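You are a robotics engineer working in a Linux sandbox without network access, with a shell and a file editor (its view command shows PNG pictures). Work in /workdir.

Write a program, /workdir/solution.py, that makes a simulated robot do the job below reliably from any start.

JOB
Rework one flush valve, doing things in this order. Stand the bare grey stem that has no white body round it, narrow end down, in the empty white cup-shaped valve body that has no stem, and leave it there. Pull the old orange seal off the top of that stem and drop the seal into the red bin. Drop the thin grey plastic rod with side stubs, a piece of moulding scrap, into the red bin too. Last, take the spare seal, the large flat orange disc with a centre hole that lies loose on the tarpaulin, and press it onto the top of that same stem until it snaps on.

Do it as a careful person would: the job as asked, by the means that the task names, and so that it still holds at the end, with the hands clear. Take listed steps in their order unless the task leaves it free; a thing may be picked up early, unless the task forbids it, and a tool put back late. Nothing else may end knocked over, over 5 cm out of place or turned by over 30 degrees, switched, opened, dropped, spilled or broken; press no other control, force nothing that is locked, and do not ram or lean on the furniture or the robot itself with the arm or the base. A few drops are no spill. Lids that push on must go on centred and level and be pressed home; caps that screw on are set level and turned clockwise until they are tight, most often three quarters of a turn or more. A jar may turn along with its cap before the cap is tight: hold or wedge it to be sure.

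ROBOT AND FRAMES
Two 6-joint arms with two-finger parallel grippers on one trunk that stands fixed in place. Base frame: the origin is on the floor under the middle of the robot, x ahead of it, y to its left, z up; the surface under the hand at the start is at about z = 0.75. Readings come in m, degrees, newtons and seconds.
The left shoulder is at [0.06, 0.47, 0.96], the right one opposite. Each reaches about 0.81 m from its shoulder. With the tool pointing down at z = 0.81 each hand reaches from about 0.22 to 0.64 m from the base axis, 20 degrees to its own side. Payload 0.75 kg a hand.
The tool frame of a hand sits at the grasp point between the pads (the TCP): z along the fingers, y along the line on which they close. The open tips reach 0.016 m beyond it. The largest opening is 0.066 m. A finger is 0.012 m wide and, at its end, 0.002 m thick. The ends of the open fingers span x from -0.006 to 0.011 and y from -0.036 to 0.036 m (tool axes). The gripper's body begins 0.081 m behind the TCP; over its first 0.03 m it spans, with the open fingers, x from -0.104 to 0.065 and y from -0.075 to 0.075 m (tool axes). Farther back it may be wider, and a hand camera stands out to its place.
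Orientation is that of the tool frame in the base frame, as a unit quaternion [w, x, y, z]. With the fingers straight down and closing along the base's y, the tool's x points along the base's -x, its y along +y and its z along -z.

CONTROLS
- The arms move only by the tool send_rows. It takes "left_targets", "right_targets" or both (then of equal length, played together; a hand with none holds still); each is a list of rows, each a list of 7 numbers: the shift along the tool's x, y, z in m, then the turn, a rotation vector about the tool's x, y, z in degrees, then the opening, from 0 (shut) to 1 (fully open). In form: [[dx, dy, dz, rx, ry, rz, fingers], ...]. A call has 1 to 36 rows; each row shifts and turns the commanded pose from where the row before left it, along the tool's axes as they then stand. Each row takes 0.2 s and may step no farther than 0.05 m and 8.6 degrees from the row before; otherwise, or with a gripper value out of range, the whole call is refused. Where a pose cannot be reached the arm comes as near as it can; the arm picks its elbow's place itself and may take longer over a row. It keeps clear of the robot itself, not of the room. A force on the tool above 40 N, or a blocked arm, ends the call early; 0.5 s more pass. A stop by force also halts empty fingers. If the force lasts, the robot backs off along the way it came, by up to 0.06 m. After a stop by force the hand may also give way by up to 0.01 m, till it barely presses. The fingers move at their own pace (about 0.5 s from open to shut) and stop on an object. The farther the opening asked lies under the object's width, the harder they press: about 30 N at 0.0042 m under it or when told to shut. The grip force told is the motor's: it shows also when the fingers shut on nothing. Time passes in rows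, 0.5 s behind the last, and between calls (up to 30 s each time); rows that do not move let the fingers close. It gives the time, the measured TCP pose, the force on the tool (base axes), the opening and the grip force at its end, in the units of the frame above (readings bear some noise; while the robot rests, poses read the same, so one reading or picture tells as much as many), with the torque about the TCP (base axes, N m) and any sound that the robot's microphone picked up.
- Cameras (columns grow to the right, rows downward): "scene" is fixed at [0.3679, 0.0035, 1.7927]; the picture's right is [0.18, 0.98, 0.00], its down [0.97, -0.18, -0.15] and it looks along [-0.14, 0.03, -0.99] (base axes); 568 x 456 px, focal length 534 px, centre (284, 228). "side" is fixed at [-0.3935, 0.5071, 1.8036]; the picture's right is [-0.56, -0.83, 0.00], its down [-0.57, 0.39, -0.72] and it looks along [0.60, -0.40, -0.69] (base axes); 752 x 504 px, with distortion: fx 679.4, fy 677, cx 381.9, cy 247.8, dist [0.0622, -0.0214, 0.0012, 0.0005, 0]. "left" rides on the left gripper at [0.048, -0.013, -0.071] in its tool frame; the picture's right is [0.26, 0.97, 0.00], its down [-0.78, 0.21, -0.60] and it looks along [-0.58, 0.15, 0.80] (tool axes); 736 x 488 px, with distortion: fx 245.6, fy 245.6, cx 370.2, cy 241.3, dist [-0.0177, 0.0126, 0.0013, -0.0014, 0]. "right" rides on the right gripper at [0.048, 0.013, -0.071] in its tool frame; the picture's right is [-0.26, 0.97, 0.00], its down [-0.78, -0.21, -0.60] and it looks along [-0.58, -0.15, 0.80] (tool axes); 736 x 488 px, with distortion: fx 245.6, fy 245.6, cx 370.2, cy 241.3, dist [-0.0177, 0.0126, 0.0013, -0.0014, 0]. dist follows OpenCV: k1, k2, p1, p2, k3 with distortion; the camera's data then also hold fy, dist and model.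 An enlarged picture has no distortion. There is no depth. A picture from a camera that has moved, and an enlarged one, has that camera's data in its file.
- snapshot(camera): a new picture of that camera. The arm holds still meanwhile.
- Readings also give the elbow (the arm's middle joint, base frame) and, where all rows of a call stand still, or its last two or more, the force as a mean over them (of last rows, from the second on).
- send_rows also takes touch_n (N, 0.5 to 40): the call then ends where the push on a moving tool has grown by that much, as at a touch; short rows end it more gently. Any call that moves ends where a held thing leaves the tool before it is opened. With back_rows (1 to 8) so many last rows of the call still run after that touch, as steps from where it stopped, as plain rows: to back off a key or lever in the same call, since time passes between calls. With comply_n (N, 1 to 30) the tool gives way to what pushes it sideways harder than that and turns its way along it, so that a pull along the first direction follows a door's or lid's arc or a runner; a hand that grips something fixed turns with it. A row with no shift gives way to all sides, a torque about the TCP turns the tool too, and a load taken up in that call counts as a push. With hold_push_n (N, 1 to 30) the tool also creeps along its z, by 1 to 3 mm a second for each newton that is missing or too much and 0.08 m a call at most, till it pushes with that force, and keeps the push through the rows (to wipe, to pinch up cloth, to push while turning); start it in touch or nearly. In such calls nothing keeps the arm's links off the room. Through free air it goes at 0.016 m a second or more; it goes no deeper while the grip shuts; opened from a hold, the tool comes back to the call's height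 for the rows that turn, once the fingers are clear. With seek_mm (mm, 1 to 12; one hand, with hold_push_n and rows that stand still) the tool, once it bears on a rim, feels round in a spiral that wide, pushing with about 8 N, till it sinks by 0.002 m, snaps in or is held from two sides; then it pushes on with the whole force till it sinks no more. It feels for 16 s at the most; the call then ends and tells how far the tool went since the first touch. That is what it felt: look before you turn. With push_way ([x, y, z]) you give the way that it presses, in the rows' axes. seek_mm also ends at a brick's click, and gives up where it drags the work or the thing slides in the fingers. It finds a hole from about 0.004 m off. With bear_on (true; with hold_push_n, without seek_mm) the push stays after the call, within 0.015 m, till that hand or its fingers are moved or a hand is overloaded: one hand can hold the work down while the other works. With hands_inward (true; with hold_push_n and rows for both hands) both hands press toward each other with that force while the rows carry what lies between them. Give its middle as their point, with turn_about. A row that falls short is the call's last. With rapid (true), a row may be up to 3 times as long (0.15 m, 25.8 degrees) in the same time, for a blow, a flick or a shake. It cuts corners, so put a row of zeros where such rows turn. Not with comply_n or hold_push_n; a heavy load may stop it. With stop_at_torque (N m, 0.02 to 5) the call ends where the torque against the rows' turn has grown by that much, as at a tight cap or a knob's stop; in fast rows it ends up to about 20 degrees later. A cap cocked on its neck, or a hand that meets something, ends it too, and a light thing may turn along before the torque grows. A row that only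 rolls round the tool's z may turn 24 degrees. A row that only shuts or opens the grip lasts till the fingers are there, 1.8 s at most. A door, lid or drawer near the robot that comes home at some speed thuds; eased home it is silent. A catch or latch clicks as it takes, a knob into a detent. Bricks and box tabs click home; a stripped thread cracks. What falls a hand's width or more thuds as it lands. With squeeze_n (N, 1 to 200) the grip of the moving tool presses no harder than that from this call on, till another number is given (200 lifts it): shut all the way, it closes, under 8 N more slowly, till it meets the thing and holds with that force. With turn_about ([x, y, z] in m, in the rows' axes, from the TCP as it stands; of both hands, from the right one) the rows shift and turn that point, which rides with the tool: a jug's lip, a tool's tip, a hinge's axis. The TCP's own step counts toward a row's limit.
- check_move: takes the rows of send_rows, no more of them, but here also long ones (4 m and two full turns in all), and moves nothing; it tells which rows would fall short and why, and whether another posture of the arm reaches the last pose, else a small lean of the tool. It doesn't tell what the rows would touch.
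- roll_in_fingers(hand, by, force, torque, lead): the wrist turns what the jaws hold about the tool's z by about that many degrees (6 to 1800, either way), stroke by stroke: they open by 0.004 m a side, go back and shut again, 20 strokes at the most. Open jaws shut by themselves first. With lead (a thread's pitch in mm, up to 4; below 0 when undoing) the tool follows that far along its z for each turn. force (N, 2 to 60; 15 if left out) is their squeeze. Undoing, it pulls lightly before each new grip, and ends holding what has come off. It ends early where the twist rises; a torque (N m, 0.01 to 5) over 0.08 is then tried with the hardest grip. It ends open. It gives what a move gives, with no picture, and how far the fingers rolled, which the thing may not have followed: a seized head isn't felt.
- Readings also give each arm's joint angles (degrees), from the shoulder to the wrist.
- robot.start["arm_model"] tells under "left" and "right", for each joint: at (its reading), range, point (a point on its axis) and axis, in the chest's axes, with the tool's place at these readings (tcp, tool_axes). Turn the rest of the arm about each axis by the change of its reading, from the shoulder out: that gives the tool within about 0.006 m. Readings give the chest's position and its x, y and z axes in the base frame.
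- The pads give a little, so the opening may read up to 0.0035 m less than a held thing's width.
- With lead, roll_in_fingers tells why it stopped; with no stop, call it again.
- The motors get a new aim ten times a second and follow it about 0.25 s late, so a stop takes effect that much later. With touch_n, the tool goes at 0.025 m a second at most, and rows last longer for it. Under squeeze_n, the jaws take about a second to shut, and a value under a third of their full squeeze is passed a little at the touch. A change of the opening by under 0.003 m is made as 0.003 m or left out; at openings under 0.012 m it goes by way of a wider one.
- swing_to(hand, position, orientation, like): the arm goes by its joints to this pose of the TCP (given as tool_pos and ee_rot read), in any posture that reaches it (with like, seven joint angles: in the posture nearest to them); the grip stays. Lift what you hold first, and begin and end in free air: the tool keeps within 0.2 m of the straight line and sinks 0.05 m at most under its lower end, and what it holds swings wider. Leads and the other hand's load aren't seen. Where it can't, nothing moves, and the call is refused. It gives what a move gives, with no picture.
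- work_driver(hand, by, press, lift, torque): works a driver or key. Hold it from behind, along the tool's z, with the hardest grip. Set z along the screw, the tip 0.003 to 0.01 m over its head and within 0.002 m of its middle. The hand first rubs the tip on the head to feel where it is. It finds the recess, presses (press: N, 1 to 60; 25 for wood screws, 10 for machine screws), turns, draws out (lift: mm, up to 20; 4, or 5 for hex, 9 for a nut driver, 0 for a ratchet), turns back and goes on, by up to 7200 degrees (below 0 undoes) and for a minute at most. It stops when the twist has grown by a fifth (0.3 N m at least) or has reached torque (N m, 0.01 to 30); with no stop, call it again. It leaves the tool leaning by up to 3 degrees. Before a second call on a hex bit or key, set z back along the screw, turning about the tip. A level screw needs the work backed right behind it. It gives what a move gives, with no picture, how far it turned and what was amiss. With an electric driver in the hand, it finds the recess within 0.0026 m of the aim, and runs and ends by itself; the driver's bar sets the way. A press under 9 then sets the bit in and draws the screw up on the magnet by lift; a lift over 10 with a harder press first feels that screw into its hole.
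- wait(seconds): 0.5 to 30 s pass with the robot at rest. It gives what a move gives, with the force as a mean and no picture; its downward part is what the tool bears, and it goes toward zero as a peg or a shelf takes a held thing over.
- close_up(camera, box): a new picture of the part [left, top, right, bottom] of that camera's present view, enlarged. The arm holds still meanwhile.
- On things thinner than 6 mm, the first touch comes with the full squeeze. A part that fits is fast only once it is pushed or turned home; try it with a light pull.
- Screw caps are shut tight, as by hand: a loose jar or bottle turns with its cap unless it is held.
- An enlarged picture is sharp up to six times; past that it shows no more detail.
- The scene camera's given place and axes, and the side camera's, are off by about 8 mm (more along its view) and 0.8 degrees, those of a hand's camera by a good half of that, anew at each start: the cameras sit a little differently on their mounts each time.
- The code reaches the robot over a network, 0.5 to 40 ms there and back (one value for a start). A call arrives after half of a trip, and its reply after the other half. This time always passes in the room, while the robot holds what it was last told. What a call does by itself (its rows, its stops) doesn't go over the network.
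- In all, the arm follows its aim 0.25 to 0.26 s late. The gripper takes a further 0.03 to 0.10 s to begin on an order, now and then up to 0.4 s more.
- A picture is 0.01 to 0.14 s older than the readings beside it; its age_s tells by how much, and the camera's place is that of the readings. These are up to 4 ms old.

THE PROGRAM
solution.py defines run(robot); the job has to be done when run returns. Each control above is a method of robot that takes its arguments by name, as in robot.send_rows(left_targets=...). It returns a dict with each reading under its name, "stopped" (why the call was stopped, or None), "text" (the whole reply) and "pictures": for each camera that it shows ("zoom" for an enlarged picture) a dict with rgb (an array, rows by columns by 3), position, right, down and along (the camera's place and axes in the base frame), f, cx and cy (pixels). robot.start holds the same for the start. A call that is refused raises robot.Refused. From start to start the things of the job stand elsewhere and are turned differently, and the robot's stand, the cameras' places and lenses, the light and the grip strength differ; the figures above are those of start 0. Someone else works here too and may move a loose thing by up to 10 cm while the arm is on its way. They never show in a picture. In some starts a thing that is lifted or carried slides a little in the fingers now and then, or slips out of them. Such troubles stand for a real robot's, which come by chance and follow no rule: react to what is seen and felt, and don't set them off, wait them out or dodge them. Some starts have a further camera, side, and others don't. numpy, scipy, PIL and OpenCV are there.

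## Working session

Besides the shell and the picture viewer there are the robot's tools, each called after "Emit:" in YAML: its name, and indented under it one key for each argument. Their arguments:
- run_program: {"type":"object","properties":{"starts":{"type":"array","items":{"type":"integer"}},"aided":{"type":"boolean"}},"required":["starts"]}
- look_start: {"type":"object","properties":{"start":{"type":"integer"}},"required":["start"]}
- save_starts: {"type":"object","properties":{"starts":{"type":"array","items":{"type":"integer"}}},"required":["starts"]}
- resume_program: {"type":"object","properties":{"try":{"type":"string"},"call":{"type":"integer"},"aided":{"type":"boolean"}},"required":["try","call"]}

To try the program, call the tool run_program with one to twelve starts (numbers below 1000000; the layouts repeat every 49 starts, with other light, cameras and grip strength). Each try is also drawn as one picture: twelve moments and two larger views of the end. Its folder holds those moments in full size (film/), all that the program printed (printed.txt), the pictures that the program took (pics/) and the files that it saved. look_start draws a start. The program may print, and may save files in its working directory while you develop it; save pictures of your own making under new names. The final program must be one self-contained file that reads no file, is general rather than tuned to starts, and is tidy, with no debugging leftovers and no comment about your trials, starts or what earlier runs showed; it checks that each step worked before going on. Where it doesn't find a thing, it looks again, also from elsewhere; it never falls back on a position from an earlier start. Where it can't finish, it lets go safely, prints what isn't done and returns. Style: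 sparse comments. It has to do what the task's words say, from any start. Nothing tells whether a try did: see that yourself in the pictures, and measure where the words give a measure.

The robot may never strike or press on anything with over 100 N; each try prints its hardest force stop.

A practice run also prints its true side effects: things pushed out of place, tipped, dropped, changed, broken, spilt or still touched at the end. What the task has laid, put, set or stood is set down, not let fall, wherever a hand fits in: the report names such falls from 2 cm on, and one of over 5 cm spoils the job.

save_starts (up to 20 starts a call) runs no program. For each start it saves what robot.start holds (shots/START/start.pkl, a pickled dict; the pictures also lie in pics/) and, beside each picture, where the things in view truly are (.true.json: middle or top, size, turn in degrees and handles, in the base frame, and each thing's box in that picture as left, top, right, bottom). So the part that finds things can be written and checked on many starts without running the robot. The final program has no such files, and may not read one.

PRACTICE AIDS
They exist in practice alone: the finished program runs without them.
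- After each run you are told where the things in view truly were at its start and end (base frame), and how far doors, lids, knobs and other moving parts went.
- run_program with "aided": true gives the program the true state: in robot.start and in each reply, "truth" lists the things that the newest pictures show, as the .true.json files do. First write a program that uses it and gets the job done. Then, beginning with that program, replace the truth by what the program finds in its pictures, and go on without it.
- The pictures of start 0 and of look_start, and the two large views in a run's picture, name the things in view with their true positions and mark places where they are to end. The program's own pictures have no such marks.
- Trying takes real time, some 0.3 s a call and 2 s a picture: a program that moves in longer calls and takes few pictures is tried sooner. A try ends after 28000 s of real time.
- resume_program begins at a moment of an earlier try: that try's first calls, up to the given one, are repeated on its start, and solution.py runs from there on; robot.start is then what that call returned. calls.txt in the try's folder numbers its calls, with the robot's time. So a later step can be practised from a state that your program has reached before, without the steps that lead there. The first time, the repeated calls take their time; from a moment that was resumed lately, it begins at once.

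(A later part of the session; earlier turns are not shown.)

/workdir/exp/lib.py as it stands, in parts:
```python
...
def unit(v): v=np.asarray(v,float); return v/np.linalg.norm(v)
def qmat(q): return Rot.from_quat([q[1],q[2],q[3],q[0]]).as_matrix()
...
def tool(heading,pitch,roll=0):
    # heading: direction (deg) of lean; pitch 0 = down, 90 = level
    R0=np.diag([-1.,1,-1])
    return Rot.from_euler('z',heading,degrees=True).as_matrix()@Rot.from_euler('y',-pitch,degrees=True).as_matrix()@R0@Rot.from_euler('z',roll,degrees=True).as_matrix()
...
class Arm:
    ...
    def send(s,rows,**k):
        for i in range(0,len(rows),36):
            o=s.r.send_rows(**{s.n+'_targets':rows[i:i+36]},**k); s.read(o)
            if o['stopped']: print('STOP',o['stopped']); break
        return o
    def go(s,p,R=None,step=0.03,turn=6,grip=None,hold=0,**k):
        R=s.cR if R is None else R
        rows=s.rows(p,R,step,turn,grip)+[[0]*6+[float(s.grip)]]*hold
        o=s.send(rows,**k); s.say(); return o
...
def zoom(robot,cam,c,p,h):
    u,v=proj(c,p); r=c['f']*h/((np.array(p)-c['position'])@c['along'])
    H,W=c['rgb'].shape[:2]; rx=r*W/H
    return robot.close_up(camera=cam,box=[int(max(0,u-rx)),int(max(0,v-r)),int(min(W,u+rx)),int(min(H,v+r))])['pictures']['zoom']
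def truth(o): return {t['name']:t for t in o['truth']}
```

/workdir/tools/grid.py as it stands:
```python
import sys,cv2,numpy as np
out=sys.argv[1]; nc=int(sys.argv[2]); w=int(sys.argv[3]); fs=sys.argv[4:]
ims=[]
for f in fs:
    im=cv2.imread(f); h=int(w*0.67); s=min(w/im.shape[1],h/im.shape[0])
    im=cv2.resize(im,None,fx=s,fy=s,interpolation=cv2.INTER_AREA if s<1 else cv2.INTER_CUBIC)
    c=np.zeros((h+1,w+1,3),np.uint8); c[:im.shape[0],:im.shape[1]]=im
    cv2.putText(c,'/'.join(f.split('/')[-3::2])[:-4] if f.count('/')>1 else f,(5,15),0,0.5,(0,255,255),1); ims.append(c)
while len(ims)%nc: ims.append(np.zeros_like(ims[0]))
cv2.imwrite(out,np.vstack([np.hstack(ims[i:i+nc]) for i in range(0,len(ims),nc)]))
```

Emit:
run_program:
  starts: [1,2,3,4,5,7]
  aided: true

```text
start 1: the program ran to its end; ended at 3 s after 6 calls; force stops 0; side effects: none; picture: runs/007_start1/film.png
truly, at the start (base frame, m): pull-out valve stem middle [0.43, 0.13, 0.869], turned -90.0 degrees; take-apart flush valve middle [0.35, 0.27, 0.809], turned -90.0 degrees; orange seal middle [0.43, 0.13, 0.985], turned -90.0 degrees; reject bin middle [0.32, -0.12, 0.812], turned 0.0 degrees; plastic sprue middle [0.249, 0.179, 0.753], turned 6.0 degrees; spare seal middle [0.5, 0.25, 0.752], turned -90.0 degrees; rubber washer middle [0.527, -0.063, 0.79], turned 25.0 degrees; rubber washer middle [0.507, -0.086, 0.778], turned 122.0 degrees; rubber washer middle [0.514, -0.092, 0.778], turned 87.0 degrees; rubber washer middle [0.538, -0.054, 0.789], turned 144.0 degrees; rubber washer middle [0.521, -0.102, 0.779], turned 82.0 degrees; rubber washer middle [0.527, -0.11, 0.779], turned -179.0 degrees; rubber washer middle [0.536, -0.123, 0.778], turned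 -121.0 degrees; rubber washer middle [0.589, -0.084, 0.806], turned -51.0 degrees; rubber washer middle [0.548, -0.133, 0.776], turned -64.0 degrees; rubber washer middle [0.562, -0.089, 0.774], turned -118.0 degrees
truly, at the end (base frame, m): pull-out valve stem middle [0.43, 0.13, 0.869], turned -90.0 degrees; take-apart flush valve middle [0.35, 0.27, 0.809], turned -90.0 degrees; orange seal middle [0.43, 0.13, 0.985], turned -90.0 degrees; reject bin middle [0.32, -0.12, 0.812], turned 0.0 degrees; plastic sprue middle [0.249, 0.179, 0.753], turned 6.0 degrees; spare seal middle [0.5, 0.25, 0.752], turned -90.0 degrees; rubber washer middle [0.527, -0.063, 0.79], turned 25.0 degrees; rubber washer middle [0.507, -0.086, 0.778], turned 122.0 degrees; rubber washer middle [0.514, -0.092, 0.778], turned 87.0 degrees; rubber washer middle [0.538, -0.054, 0.789], turned 144.0 degrees; rubber washer middle [0.521, -0.102, 0.779], turned 82.0 degrees; rubber washer middle [0.527, -0.11, 0.779], turned -179.0 degrees; rubber washer middle [0.536, -0.123, 0.778], turned -121.0 degrees; rubber washer middle [0.589, -0.084, 0.806], turned -51.0 degrees; rubber washer middle [0.548, -0.133, 0.776], turned -64.0 degrees; rubber washer middle [0.562, -0.089, 0.774], turned -118.0 degrees

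start 2: the program ran to its end; ended at 3 s after 6 calls; force stops 0; side effects: none; picture: runs/007_start2/film.png
truly, at the start (base frame, m): pull-out valve stem middle [0.43, 0.13, 0.869], turned -90.0 degrees; take-apart flush valve middle [0.35, 0.27, 0.809], turned -90.0 degrees; orange seal middle [0.43, 0.13, 0.985], turned -90.0 degrees; reject bin middle [0.32, -0.12, 0.812], turned 0.0 degrees; plastic sprue middle [0.288, 0.199, 0.753], turned 179.0 degrees; spare seal middle [0.5, 0.25, 0.752], turned -90.0 degrees
truly, at the end (base frame, m): pull-out valve stem middle [0.43, 0.13, 0.869], turned -90.0 degrees; take-apart flush valve middle [0.35, 0.27, 0.809], turned -90.0 degrees; orange seal middle [0.43, 0.13, 0.985], turned -90.0 degrees; reject bin middle [0.32, -0.12, 0.812], turned 0.0 degrees; plastic sprue middle [0.288, 0.199, 0.753], turned 179.0 degrees; spare seal middle [0.5, 0.25, 0.752], turned -90.0 degrees

start 3: the program ran to its end; ended at 3 s after 6 calls; force stops 0; side effects: none; picture: runs/007_start3/film.png
truly, at the start (base frame, m): pull-out valve stem middle [0.43, 0.08, 0.869], turned -90.0 degrees; take-apart flush valve middle [0.35, 0.22, 0.809], turned -90.0 degrees; orange seal middle [0.43, 0.08, 0.985], turned -90.0 degrees; reject bin middle [0.32, -0.17, 0.812], turned 0.0 degrees; plastic sprue middle [0.252, 0.022, 0.753], turned -112.0 degrees; rubber washer middle [0.527, -0.113, 0.79], turned 25.0 degrees; rubber washer middle [0.507, -0.136, 0.778], turned 122.0 degrees; rubber washer middle [0.514, -0.142, 0.778], turned 87.0 degrees; rubber washer middle [0.538, -0.105, 0.789], turned 144.0 degrees; rubber washer middle [0.521, -0.152, 0.779], turned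 82.0 degrees; rubber washer middle [0.527, -0.161, 0.779], turned -179.0 degrees; rubber washer middle [0.536, -0.173, 0.778], turned -121.0 degrees; rubber washer middle [0.589, -0.134, 0.806], turned -51.0 degrees; rubber washer middle [0.548, -0.183, 0.776], turned -64.0 degrees; rubber washer middle [0.562, -0.139, 0.774], turned -118.0 degrees; rubber washer middle [0.562, -0.101, 0.753], turned -99.0 degrees
truly, at the end (base frame, m): pull-out valve stem middle [0.43, 0.08, 0.869], turned -90.0 degrees; take-apart flush valve middle [0.35, 0.22, 0.809], turned -90.0 degrees; orange seal middle [0.43, 0.08, 0.985], turned -90.0 degrees; reject bin middle [0.32, -0.17, 0.812], turned 0.0 degrees; plastic sprue middle [0.252, 0.022, 0.753], turned -112.0 degrees; rubber washer middle [0.527, -0.113, 0.79], turned 25.0 degrees; rubber washer middle [0.507, -0.136, 0.778], turned 122.0 degrees; rubber washer middle [0.514, -0.142, 0.778], turned 87.0 degrees; rubber washer middle [0.538, -0.105, 0.789], turned 144.0 degrees; rubber washer middle [0.521, -0.152, 0.779], turned 82.0 degrees; rubber washer middle [0.527, -0.161, 0.779], turned -179.0 degrees; rubber washer middle [0.536, -0.173, 0.778], turned -121.0 degrees; rubber washer middle [0.589, -0.134, 0.806], turned -51.0 degrees; rubber washer middle [0.548, -0.183, 0.776], turned -64.0 degrees; rubber washer middle [0.562, -0.139, 0.774], turned -118.0 degrees; rubber washer middle [0.562, -0.101, 0.753], turned -99.0 degrees

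start 4: the program ran to its end; ended at 3 s after 6 calls; force stops 0; side effects: none; picture: runs/007_start4/film.png
truly, at the start (base frame, m): pull-out valve stem middle [0.43, 0.13, 0.869], turned -90.0 degrees; take-apart flush valve middle [0.35, 0.27, 0.809], turned -90.0 degrees; orange seal middle [0.43, 0.13, 0.985], turned -90.0 degrees; reject bin middle [0.32, -0.12, 0.812], turned 0.0 degrees; plastic sprue middle [0.327, 0.143, 0.753], turned -32.0 degrees; rubber washer middle [0.527, -0.063, 0.79], turned 25.0 degrees; rubber washer middle [0.507, -0.086, 0.778], turned 122.0 degrees; rubber washer middle [0.514, -0.092, 0.778], turned 87.0 degrees; rubber washer middle [0.538, -0.055, 0.789], turned 144.0 degrees; rubber washer middle [0.521, -0.102, 0.779], turned 82.0 degrees; rubber washer middle [0.527, -0.111, 0.779], turned -179.0 degrees; rubber washer middle [0.536, -0.123, 0.778], turned -121.0 degrees; rubber washer middle [0.589, -0.084, 0.806], turned -51.0 degrees; rubber washer middle [0.548, -0.133, 0.776], turned -64.0 degrees; rubber washer middle [0.562, -0.089, 0.774], turned -118.0 degrees; rubber washer middle [0.562, -0.051, 0.753], turned -99.0 degrees
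truly, at the end (base frame, m): pull-out valve stem middle [0.43, 0.13, 0.869], turned -90.0 degrees; take-apart flush valve middle [0.35, 0.27, 0.809], turned -90.0 degrees; orange seal middle [0.43, 0.13, 0.985], turned -90.0 degrees; reject bin middle [0.32, -0.12, 0.812], turned 0.0 degrees; plastic sprue middle [0.327, 0.143, 0.753], turned -32.0 degrees; rubber washer middle [0.527, -0.063, 0.79], turned 25.0 degrees; rubber washer middle [0.507, -0.086, 0.778], turned 122.0 degrees; rubber washer middle [0.514, -0.092, 0.778], turned 87.0 degrees; rubber washer middle [0.538, -0.055, 0.789], turned 144.0 degrees; rubber washer middle [0.521, -0.102, 0.779], turned 82.0 degrees; rubber washer middle [0.527, -0.111, 0.779], turned -179.0 degrees; rubber washer middle [0.536, -0.123, 0.778], turned -121.0 degrees; rubber washer middle [0.589, -0.084, 0.806], turned -51.0 degrees; rubber washer middle [0.548, -0.133, 0.776], turned -64.0 degrees; rubber washer middle [0.562, -0.089, 0.774], turned -118.0 degrees; rubber washer middle [0.562, -0.051, 0.753], turned -99.0 degrees

start 5: the program ran to its end; ended at 3 s after 6 calls; force stops 0; side effects: none; picture: runs/007_start5/film.png
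truly, at the start (base frame, m): pull-out valve stem middle [0.43, 0.13, 0.869], turned -90.0 degrees; take-apart flush valve middle [0.35, 0.27, 0.809], turned -90.0 degrees; orange seal middle [0.43, 0.13, 0.985], turned -90.0 degrees; reject bin middle [0.32, -0.12, 0.812], turned 0.0 degrees; plastic sprue middle [0.311, 0.034, 0.753], turned 177.0 degrees; rubber washer middle [0.507, -0.086, 0.778], turned 122.0 degrees; rubber washer middle [0.527, -0.063, 0.79], turned 25.0 degrees; rubber washer middle [0.514, -0.092, 0.778], turned 87.0 degrees; rubber washer middle [0.538, -0.055, 0.789], turned 144.0 degrees; rubber washer middle [0.521, -0.102, 0.779], turned 82.0 degrees; rubber washer middle [0.527, -0.111, 0.779], turned -179.0 degrees; rubber washer middle [0.536, -0.123, 0.778], turned -121.0 degrees; rubber washer middle [0.589, -0.084, 0.806], turned -51.0 degrees; rubber washer middle [0.548, -0.133, 0.776], turned -64.0 degrees; rubber washer middle [0.562, -0.089, 0.774], turned -118.0 degrees; rubber washer middle [0.562, -0.051, 0.753], turned -99.0 degrees
truly, at the end (base frame, m): pull-out valve stem middle [0.43, 0.13, 0.869], turned -90.0 degrees; take-apart flush valve middle [0.35, 0.27, 0.809], turned -90.0 degrees; orange seal middle [0.43, 0.13, 0.985], turned -90.0 degrees; reject bin middle [0.32, -0.12, 0.812], turned 0.0 degrees; plastic sprue middle [0.311, 0.034, 0.753], turned 177.0 degrees; rubber washer middle [0.507, -0.086, 0.778], turned 122.0 degrees; rubber washer middle [0.527, -0.063, 0.79], turned 25.0 degrees; rubber washer middle [0.514, -0.092, 0.778], turned 87.0 degrees; rubber washer middle [0.538, -0.055, 0.789], turned 144.0 degrees; rubber washer middle [0.521, -0.102, 0.779], turned 82.0 degrees; rubber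 washer middle [0.527, -0.111, 0.779], turned -179.0 degrees; rubber washer middle [0.536, -0.123, 0.778], turned -121.0 degrees; rubber washer middle [0.589, -0.084, 0.806], turned -51.0 degrees; rubber washer middle [0.548, -0.133, 0.776], turned -64.0 degrees; rubber washer middle [0.562, -0.089, 0.774], turned -118.0 degrees; rubber washer middle [0.562, -0.051, 0.753], turned -99.0 degrees

start 7: the program ran to its end; ended at 3 s after 6 calls; force stops 0; side effects: none; picture: runs/007_start7/film.png
truly, at the start (base frame, m): pull-out valve stem middle [0.43, 0.08, 0.869], turned -90.0 degrees; take-apart flush valve middle [0.35, 0.22, 0.809], turned -90.0 degrees; orange seal middle [0.43, 0.08, 0.985], turned -90.0 degrees; reject bin middle [0.32, -0.17, 0.812], turned 0.0 degrees; plastic sprue middle [0.24, 0.099, 0.753], turned 4.0 degrees; rubber washer middle [0.527, -0.113, 0.79], turned 25.0 degrees; rubber washer middle [0.507, -0.136, 0.778], turned 122.0 degrees; rubber washer middle [0.538, -0.104, 0.789], turned 144.0 degrees; rubber washer middle [0.514, -0.142, 0.778], turned 87.0 degrees; rubber washer middle [0.521, -0.152, 0.779], turned 82.0 degrees; rubber washer middle [0.527, -0.16, 0.779], turned -179.0 degrees; rubber washer middle [0.536, -0.173, 0.778], turned -121.0 degrees; rubber washer middle [0.589, -0.134, 0.806], turned -51.0 degrees; rubber washer middle [0.562, -0.139, 0.774], turned -118.0 degrees; rubber washer middle [0.548, -0.183, 0.776], turned -64.0 degrees; rubber washer middle [0.562, -0.101, 0.753], turned -99.0 degrees
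truly, at the end (base frame, m): pull-out valve stem middle [0.43, 0.08, 0.869], turned -90.0 degrees; take-apart flush valve middle [0.35, 0.22, 0.809], turned -90.0 degrees; orange seal middle [0.43, 0.08, 0.985], turned -90.0 degrees; reject bin middle [0.32, -0.17, 0.812], turned 0.0 degrees; plastic sprue middle [0.24, 0.099, 0.753], turned 4.0 degrees; rubber washer middle [0.527, -0.113, 0.79], turned 25.0 degrees; rubber washer middle [0.507, -0.136, 0.778], turned 122.0 degrees; rubber washer middle [0.538, -0.104, 0.789], turned 144.0 degrees; rubber washer middle [0.514, -0.142, 0.778], turned 87.0 degrees; rubber washer middle [0.521, -0.152, 0.779], turned 82.0 degrees; rubber washer middle [0.527, -0.16, 0.779], turned -179.0 degrees; rubber washer middle [0.536, -0.173, 0.778], turned -121.0 degrees; rubber washer middle [0.589, -0.134, 0.806], turned -51.0 degrees; rubber washer middle [0.562, -0.139, 0.774], turned -118.0 degrees; rubber washer middle [0.548, -0.183, 0.776], turned -64.0 degrees; rubber washer middle [0.562, -0.101, 0.753], turned -99.0 degrees
```

```bash
cd /workdir; ls runs runs/$(ls runs | tail -1); python3 tools/grid.py v/g.png 4 480 $(ls runs/*/pics/00[2-3]_zoom.png | tail -12)
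```

```text
runs:
004_start1
005_start1
006_start0
007_start1
007_start2
007_start3
007_start4
007_start5
007_start7

runs/007_start7:
calls.txt
film
film.png
fing.pkl
pics
printed.txt
solution.py
```

View /workdir/v/g.png

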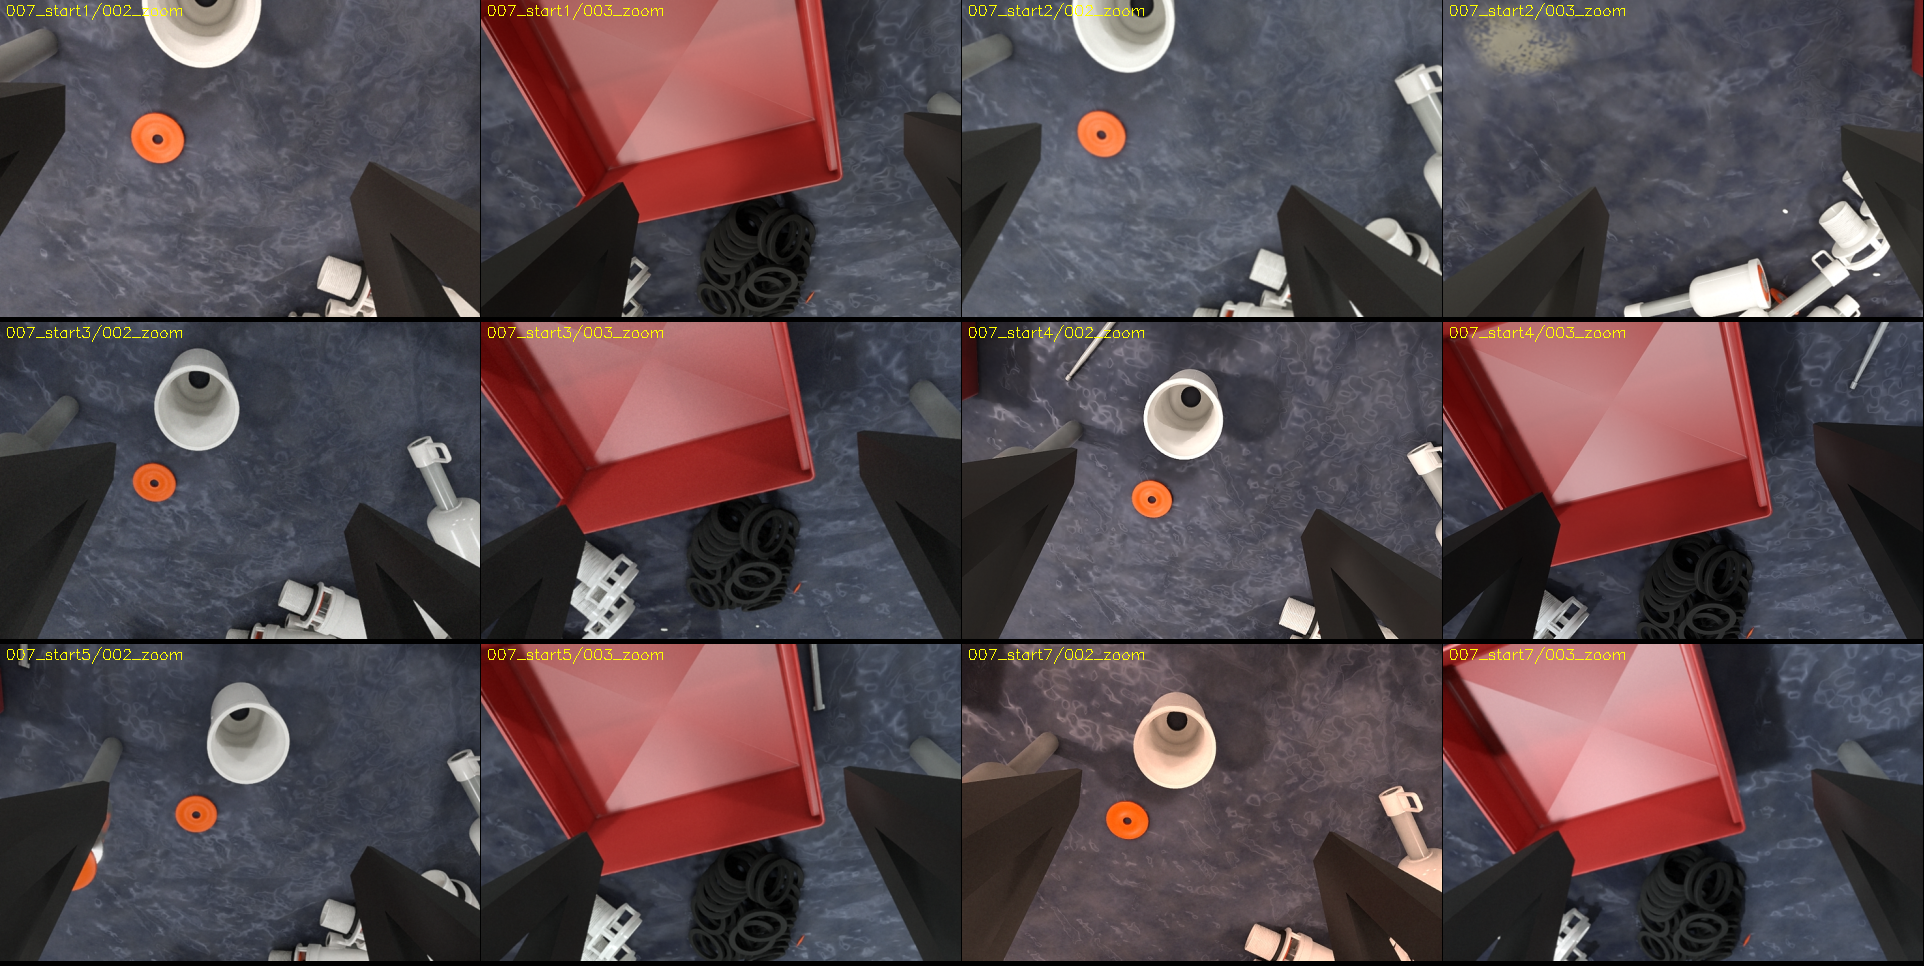

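```bash
cd /workdir; cat > tools/fing_fit.py <<'E'
import sys,glob,pickle; sys.path.insert(0,'exp')
from lib import *
from scipy.optimize import least_squares
from scipy.ndimage import map_coordinates
D=[]
for f in sorted(glob.glob('runs/007_*/fing.pkl')):
    d=pickle.load(open(f,'rb'))
    for h in ['left','right']:
        v=[x for x in d if x['hand']==h]
        for x in v:
            R=qmat(x['q']); c=x['pic']
            x['Rc']=R.T@np.column_stack([c['right'],c['down'],c['along']]); x['pc']=R.T@(c['position']-x['p'])
            g=np.log(c['rgb'].astype('f4').max(2)+12); x['g']=cv2.GaussianBlur(g,(0,0),1.0); x['gb']=cv2.GaussianBlur(g,(0,0),2.5)
        D.append(v)
def outline(m,gap):
    xa,xb,t,k1,k2,k3,k4=m; zt=.016; L=.022; P=[];Q=[]
    for s in (-1,1):
        y=s*gap/2
        pts=np.array([[xa+k1*L,y+s*(t+k2*L),zt-L],[xa,y+s*t,zt],[xa,y,zt],[xb,y,zt],[xb-k3*L,y+s*k4*L,zt-L]])
        for a,b,n in [(0,1,14),(2,3,10),(3,4,14)]:
            for w in np.linspace(.12,.88,n): P.append(pts[a]*(1-w)+pts[b]*w); Q.append(s*unit(pts[b]-pts[a]))
    return np.array(P),np.array(Q)
def pr(x,e,P):
    c=x['pic']; Rc=x['Rc']@Rot.from_rotvec(e[3:]).as_matrix(); d=(P-x['pc']-x['Rc']@e[:3])@Rc
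    return c['f']*d[...,:2]/d[...,2:]+[c['cx'],c['cy']]
def samp(x,e,m):
    P,Q=outline(m,x['gap']); uv=pr(x,e,P); t=pr(x,e,P+Q*1e-4)-uv; t/=np.linalg.norm(t,axis=1)[:,None]
    return P,uv,np.c_[-t[:,1],t[:,0]]
def look(g,uv): return map_coordinates(g,[uv[...,1],uv[...,0]],order=1,mode='nearest')
m=np.array([.004,-.004,.001,.2,.45,.25,0]); E=np.zeros((len(D),6))
def coarse(v,m):
    G=np.stack(np.meshgrid(np.arange(-10,10.1,.7),np.arange(-10,10.1,.7),np.arange(-22,22,1.5)),-1).reshape(-1,3)*1e-3; sc=0
    for x in v:
        P,uv,n=samp(x,np.zeros(6),m); c=x['pic']; d=((P-x['pc'])@x['Rc'])[None]-G[:,None]; uv=c['f']*d[...,:2]/d[...,2:]+[c['cx'],c['cy']]
        sc=sc+np.clip(look(x['gb'],uv+4*n)-look(x['gb'],uv-4*n),-.3,.3).mean(1)
    return G[sc.argmax()],sc.max()
for i,v in enumerate(D): E[i,:3],s=coarse(v,m); print(E[i,:3],s)
for it,W in enumerate([14,10,8,5,4,3]):
    obs=[]
    for i,v in enumerate(D):
        for x in v:
            P,uv,n=samp(x,E[i],m); o=np.arange(-W,W+.1,.25); U=uv[:,None]+o[None,:,None]*n[:,None]
            gr=look(x['g'],U+n[:,None])-look(x['g'],U-n[:,None]); k=gr.argmax(1)
            obs.append((i,x,uv+o[k][:,None]*n,n,gr.max(1)>.12))
    def res(z):
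        m=z[:7]*[1e-3,1e-3,1e-3,.1,.1,.1,.1]; E=z[7:].reshape(-1,6)*[1e-3,1e-3,1e-3,.01,.01,.01]
        r=[((pr(x,E[i],outline(m,x['gap'])[0])-u)*n).sum(1)[ok] for i,x,u,n,ok in obs]
        return np.concatenate(r+[(E/[.003,.003,.007,.006,.006,.006]).ravel()*.5,[m[6]*1e3]])
    z=np.r_[m/[1e-3,1e-3,1e-3,.1,.1,.1,.1],(E/[1e-3,1e-3,1e-3,.01,.01,.01]).ravel()]
    r=least_squares(res,z,loss='soft_l1',f_scale=.7,max_nfev=8); z=r.x
    m=z[:7]*[1e-3,1e-3,1e-3,.1,.1,.1,.1]; E=z[7:].reshape(-1,6)*[1e-3,1e-3,1e-3,.01,.01,.01]
    print(it,m,np.median(abs(r.fun)))
print(np.c_[E[:,:3]*1e3,np.degrees(E[:,3:])].round(2))
for v in D[:4]: print(v[0]['pc'],v[1]['pc'],Rot.from_matrix(v[0]['Rc']).as_rotvec(degrees=True),Rot.from_matrix(v[1]['Rc']).as_rotvec(degrees=True))
ims=[]
for i in [0,1,10]:
    for x in D[i]:
        im=x['pic']['rgb'][:,:,::-1].copy(); im=np.clip(im*2.0,0,255).astype('u1')
        for u in samp(x,E[i],m)[1]: cv2.circle(im,tuple(np.round(u).astype(int).tolist()),1,(0,255,0),-1)
        ims.append(im[60:])
cv2.imwrite('v/g.png',np.vstack([np.hstack(ims[k:k+2]) for k in (0,2,4)]))
E
time python3 tools/fing_fit.py
```

```text
[0.0005 0.0068 0.0155] 0.46561414
[-0.0065  0.0026  0.008 ] 0.5113519
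[ 0.004   0.0033 -0.004 ] 0.5822339
[-0.0051  0.0026 -0.004 ] 0.47211346
[-0.003   0.0054 -0.0055] 0.5769683
[0.0061 0.0019 0.014 ] 0.50376296
[-0.0044  0.004  -0.007 ] 0.5762909
[0.004  0.0061 0.005 ] 0.5521101
[-0.0044 -0.0009  0.0005] 0.54881227
[0.0047 0.0012 0.002 ] 0.52825034
[-0.0044  0.0026 -0.0025] 0.4275826
[0.0047 0.0019 0.0005] 0.5138656
0 [ 0.0045 -0.0056  0.0011  0.2018  0.4367  0.2997  0.0632] 0.6219139248564614
1 [ 0.0046 -0.0055  0.0013  0.2038  0.4331  0.3334  0.0856] 0.3837826135066233
2 [ 0.0095 -0.0006  0.0014  0.2118  0.4184  0.3297  0.0875] 0.31864064449904184
3 [ 0.0084 -0.0018  0.0013  0.2095  0.4229  0.3315  0.0891] 0.2996602292273772
4 [ 0.0084 -0.0018  0.0013  0.2093  0.4239  0.3299  0.0884] 0.27422534292045847
5 [ 0.0084 -0.0018  0.0013  0.2086  0.425   0.3306  0.0888] 0.27002642699984974
[[ 1.92  3.37 12.97  0.11 -0.24  0.08]
 [-6.9  -0.74  6.16  0.29 -0.1   0.06]
 [ 4.19 -0.99 -5.37 -0.29  0.39 -0.15]
 [-7.52 -0.99 -6.4   0.16  0.75  0.43]
 [-2.13  1.14 -6.94 -0.32  0.03 -0.03]
 [ 3.97 -2.13 11.4  -0.61  0.84  0.25]
 [-3.05  0.59 -8.62  0.13 -0.19 -0.42]
 [ 0.89  2.01  4.26  0.19  1.41  0.25]
 [-3.56 -3.61 -0.57  0.64  0.18 -0.34]
 [ 3.28 -1.09 -0.12  0.61  0.41  0.15]
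 [-3.2  -0.38 -4.71  0.26 -0.35 -0.35]
 [ 3.03 -2.44 -1.69 -0.62  0.32  0.07]]
[ 0.0486 -0.0129 -0.0703] [ 0.0487 -0.0129 -0.0703] [-31.2423 -24.0573  72.4979] [-31.2399 -24.0731  72.4857]
[ 0.0481  0.0133 -0.071 ] [ 0.048   0.0134 -0.0713] [-25.7501 -33.3792 100.8172] [-25.7079 -33.431  100.7674]
[ 0.0481 -0.0121 -0.0701] [ 0.048  -0.0121 -0.0702] [-31.1191 -24.0446  72.5144] [-31.1157 -24.0369  72.5222]
[ 0.0477  0.013  -0.0712] [ 0.0477  0.013  -0.0711] [-25.7777 -33.4651 100.859 ] [-25.767  -33.4583 100.8545]
real	0m39.324s
user	0m41.323s
sys	0m0.531s
```

View /workdir/v/g.png

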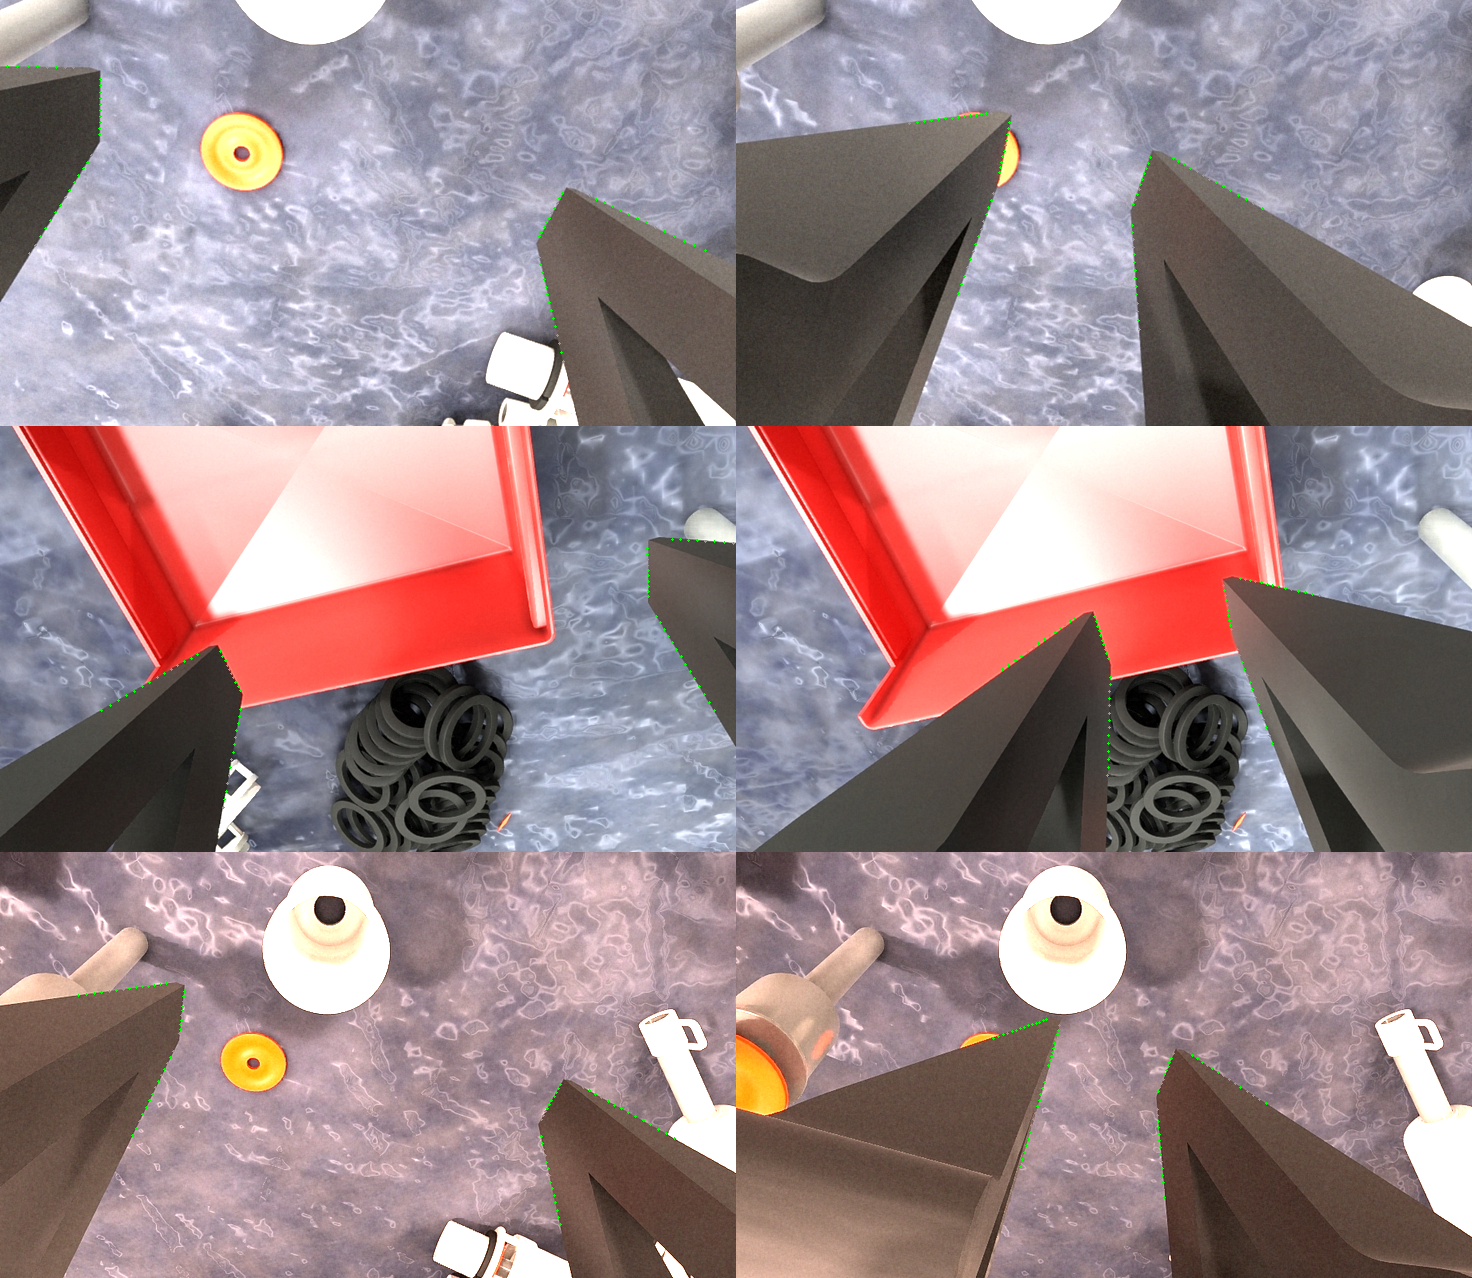

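```bash
cd /workdir; cat > exp/vis.py <<'E'
from scipy.optimize import least_squares
from scipy.ndimage import map_coordinates
UP=np.array([0,0,1.])
def rotv(v): return Rot.from_rotvec(v).as_matrix()
def sample(img,uv): return map_coordinates(img,[uv[...,1],uv[...,0]],order=1,mode='nearest')
def blur(a,s): return cv2.GaussianBlur(a,(0,0),s)
class View:
    def __init__(s,pic,R=None,p=None):
        s.rgb=pic['rgb']; s.h,s.w=s.rgb.shape[:2]
        s.R=np.column_stack([pic['right'],pic['down'],pic['along']]) if R is None else R
        s.p=np.array(pic['position'],float) if p is None else p
        s.f=np.array([pic['f'],pic.get('fy',pic['f'])]); s.c=np.array([pic['cx'],pic['cy']]); s.dist=pic.get('dist')
    def pix(s,d):
        xy=d[...,:2]/np.maximum(d[...,2:],1e-3)
        if s.dist is not None:
            k1,k2,p1,p2,k3=s.dist; x,y=xy[...,0],xy[...,1]; r=np.minimum(x*x+y*y,4); k=1+r*(k1+r*(k2+r*k3))
            xy=np.stack([x*k+2*p1*x*y+p2*(r+2*x*x),y*k+p1*(r+2*y*y)+2*p2*x*y],-1)
        return xy*s.f+s.c
    def project(s,P): return s.pix((np.asarray(P)-s.p)@s.R)
    def inside(s,uv,m=0): return (uv[...,0]>m)&(uv[...,0]<s.w-1-m)&(uv[...,1]>m)&(uv[...,1]<s.h-1-m)
    def orange(s):
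        r,g,b=cv2.split(s.rgb.astype('f4')); return np.clip(np.minimum(r-b,4*(g-b))/(r+40),0,1)
    def white(s):
        return s.rgb.astype('f4').min(2)/255
def edges(img,uv,n,reach):
    o=np.arange(-reach,reach+.1,.25); U=uv[:,None]+o[None,:,None]*n[:,None]
    g=sample(img,U+n[:,None])-sample(img,U-n[:,None]); k=g.argmax(1)
    return uv+o[k][:,None]*n,g.max(1)*((k>0)&(k<len(o)-1))
def tip_outline(gap):
    P=[];Q=[]
    for s in (-1,1):
        y=s*gap/2
        c=np.array([[.0130,y+s*.01065,-.006],[.0084,y+s*.0013,.016],[.0084,y,.016],[-.0018,y,.016],[-.0091,y+s*.00195,-.006]])
        for a,b,n in [(0,1,14),(2,3,10),(3,4,14)]:
            for w in np.linspace(.12,.88,n): P.append(c[a]*(1-w)+c[b]*w); Q.append(s*unit(c[b]-c[a]))
    return np.array(P),np.array(Q)
def fit_mount(views,gaps):
    S=[]
    for v,gap in zip(views,gaps):
        P,Q=tip_outline(gap); t=v.project(P+1e-4*Q)-v.project(P); t/=np.linalg.norm(t,axis=1)[:,None]
        S.append((v,(P-v.p)@v.R,np.c_[-t[:,1],t[:,0]],np.log(v.rgb.max(2).astype('f4')+12)))
    G=np.stack(np.meshgrid(np.arange(-14,14.1,.8),np.arange(-12,12.1,.8),np.arange(-26,26,2.)),-1).reshape(-1,3)*1e-3; sc=0
    for v,d,n,g in S:
        uv=v.pix(d[None,::2]-G[:,None]); b=blur(g,2.5)
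        sc=sc+np.clip(sample(b,uv+4*n[::2])-sample(b,uv-4*n[::2]),-.3,.3).mean(1)
    e=np.r_[G[sc.argmax()],0,0,0]
    at=lambda v,d,e: v.pix((d-e[:3])@rotv(e[3:]))
    for reach in (10,6,3):
        obs=[edges(blur(g,1),at(v,d,e),n,reach) for v,d,n,g in S]
        def res(e):
            return np.concatenate([((at(v,d,e)-u)*n).sum(1)[w>.1] for (v,d,n,g),(u,w) in zip(S,obs)]+[e/[.004,.004,.008,.006,.006,.006]*.7])
        r=least_squares(res,e,x_scale=1e-3,loss='soft_l1',f_scale=.7); e=r.x
    v=views[0]
    return v.R@rotv(e[3:]),v.p+v.R@e[:3],(abs(r.fun[:-6])<1).sum()/sum(len(x[1]) for x in S)
SEAL=[(.0283,.00175),(.029,.0009),(.029,-.0009),(.0283,-.00175)]
CUP=[(.0385,0),(.039,-.001),(.039,-.012),(.034,-.108),(.028,-.118)]
def tilt_to(n):
    a=np.cross(UP,n); s=np.linalg.norm(a)
    return rotv(a/s*np.arctan2(s,n[2])) if s>1e-9 else np.eye(3)
def silhouette(v,shape,c,n,count=120):
    a=np.linspace(0,2*np.pi,180,endpoint=False)
    P=np.concatenate([np.c_[r*np.cos(a),r*np.sin(a),0*a+z] for r,z in shape])
    uv=v.project(P@tilt_to(n).T+c); k=cv2.convexHull(uv.astype('f4'),returnPoints=False)[:,0]; k=np.r_[k,k[0]]
    d=np.diff(uv[k],axis=0); L=np.r_[0,np.cumsum(np.linalg.norm(d,axis=1))]
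    t=(np.arange(count)+.5)/count*L[-1]; i=np.searchsorted(L,t)-1; w=((t-L[i])/(L[i+1]-L[i]))[:,None]
    out=np.c_[d[i,1],-d[i,0]]/(L[i+1]-L[i])[:,None]
    return P[k[i]]*(1-w)+P[k[i+1]]*w,out
def fit_round(v,img,shape,c,n=UP,free=True,reaches=(14,8,4,3),floor=.06,mask=None):
    img=blur(img,1); c=np.array(c,float); n0=n
    B=tilt_to(n0); t=np.zeros(2)
    axis=lambda t: unit(B@[t[0],t[1],1])
    for reach in reaches:
        P,out=silhouette(v,shape,c,axis(t)); uv=v.project(P@tilt_to(axis(t)).T+c)
        u,w=edges(img,uv,-out,reach); ok=(w>floor)&v.inside(u,3)
        if mask is not None: ok&=sample(mask,u+4*out)<.5
        if ok.sum()<25: return None
        def res(x): return np.r_[((v.project(P[ok]@tilt_to(axis(x[3:])).T+x[:3])-u[ok])*out[ok]).sum(1),x[3:]*(3 if free else 1e4)]
        r=least_squares(res,np.r_[c,t],x_scale=[1e-3]*3+[.02]*2,loss='cauchy',f_scale=max(.5,reach/6)); c,t=r.x[:3],r.x[3:]
    return dict(c=c,n=axis(t),q=(abs(r.fun[:-2])<1).sum()/len(P),rms=np.median(abs(r.fun[:-2])),uv=v.project(P@tilt_to(axis(t)).T+c))
def search_round(v,img,shape,c,span,n=UP):
    c=np.array(c,float); dist=np.linalg.norm(c-v.p); r=shape[1][0]; B=np.column_stack([v.R[:,0],v.R[:,1],(c-v.p)/dist])
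    a=np.arange(-span,span+1e-9,r/10); G=np.stack(np.meshgrid(a,a,dist*np.arange(-.18,.181,.06)),-1).reshape(-1,3)@B.T
    P,out=silhouette(v,shape,c,n,32); k=max(1.5,.1*r*v.f[0]/dist); b=blur(img,k/2)
    uv=v.project((P@tilt_to(n).T+c)[None]+G[:,None])
    sc=(np.clip(sample(b,uv-k*out)-sample(b,uv+k*out),-.3,.3)*v.inside(uv)).mean(1)
    return c+G[sc.argmax()],sc.max()
class Hand(Arm):
    def calibrate(s):
        views=[];gaps=[]; box=[230,100,530,300] if s.n=='left' else [210,100,510,300]
        for g in (.3,1):
            s.grip=g; s.send([[0]*6+[g]]*4); v=View(s.r.close_up(camera=s.n,box=box)['pictures']['zoom'])
            v.R,v.p=s.R.T@v.R,s.R.T@(v.p-s.p); views.append(v); gaps.append(s.gap)
        s.mR,s.mp,q=fit_mount(views,gaps); print('mount',s.n,s.mp,q); s.full=s.r.start['pictures'][s.n]
    def view(s,pic): return View(pic,s.R@s.mR,s.p+s.R@s.mp)
    def snap(s): return s.view(s.r.snapshot(camera=s.n)['pictures'][s.n])
    def zoom(s,P,half):
        v=s.view(s.full); a=np.linspace(0,6.28,12); d=unit(P-v.p); e=unit(np.cross(d,v.R[:,1])); uv=v.project(P+half*(np.outer(np.cos(a),e)+np.outer(np.sin(a),np.cross(d,e))))
        lo=np.clip(uv.min(0),0,[v.w-20,v.h-20]); hi=np.clip(uv.max(0),lo+20,[v.w,v.h])
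        return s.view(s.r.close_up(camera=s.n,box=[int(x) for x in (*lo,*hi)])['pictures']['zoom'])
E
cat > mk.sh <<'E'
#!/bin/bash
cat exp/lib.py exp/vis.py exp/$1.py > solution.py
E
cat > exp/e4.py <<'E'
def run(robot):
    T=truth(robot.start); L=Hand(robot,'left')
    S=np.array(T['orange seal']['centre']); C=np.array(T['take-apart flush valve']['centre']); N=S*[1,1,0]+[.07,.12,.7518]; C[2]=.868
    L.calibrate(); D=[]
    L.go(L.cp*[1,1,0]+[0,0,1.1])
    poses=[(S+[-.1,.12,.1],tool(-20,0)),(S+[-.03,.03,.07],tool(-40,10)),(S+[-.06,.06,.06],tool(-45,35)),(S+[-.06,.06,.04],tool(-45,65)),
           (C+[-.05,.05,.15],tool(-40,60)),(C+[0,0,.18],tool(-40,0)),(C+[0,0,.06],tool(-40,0)),(C+[0,0,.06],tool(10,0)),(N+[0,.03,.2],tool(0,0)),(N+[0,0,.10],tool(0,0)),(N+[0,0,.04],tool(0,0)),(N+[0,0,.04],tool(20,10)),(N+[0,0,.1],tool(0,0)),(N+[0,0,.25],tool(0,0))]
    for p,R in poses:
        L.go(p,R,hold=1); v=L.snap(); rec=dict(p=L.p,R=L.R,q=L.q,F=L.F,mR=L.mR,mp=L.mp,snap=v.__dict__,z={})
        for k,X,h in [('S',S,.05),('N',N,.055),('C',C-[0,0,.04],.09)]:
            if v.inside(v.project(X),10) and (X-v.p)@v.R[:,2]>.02: rec['z'][k]=L.zoom(X,h).__dict__
        D.append(rec)
    pickle.dump(dict(D=D,S=S,C=C,N=N,model=robot.start['arm_model']),open('d.pkl','wb'))
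E
./mk.sh e4
```

```text
(no output)
```

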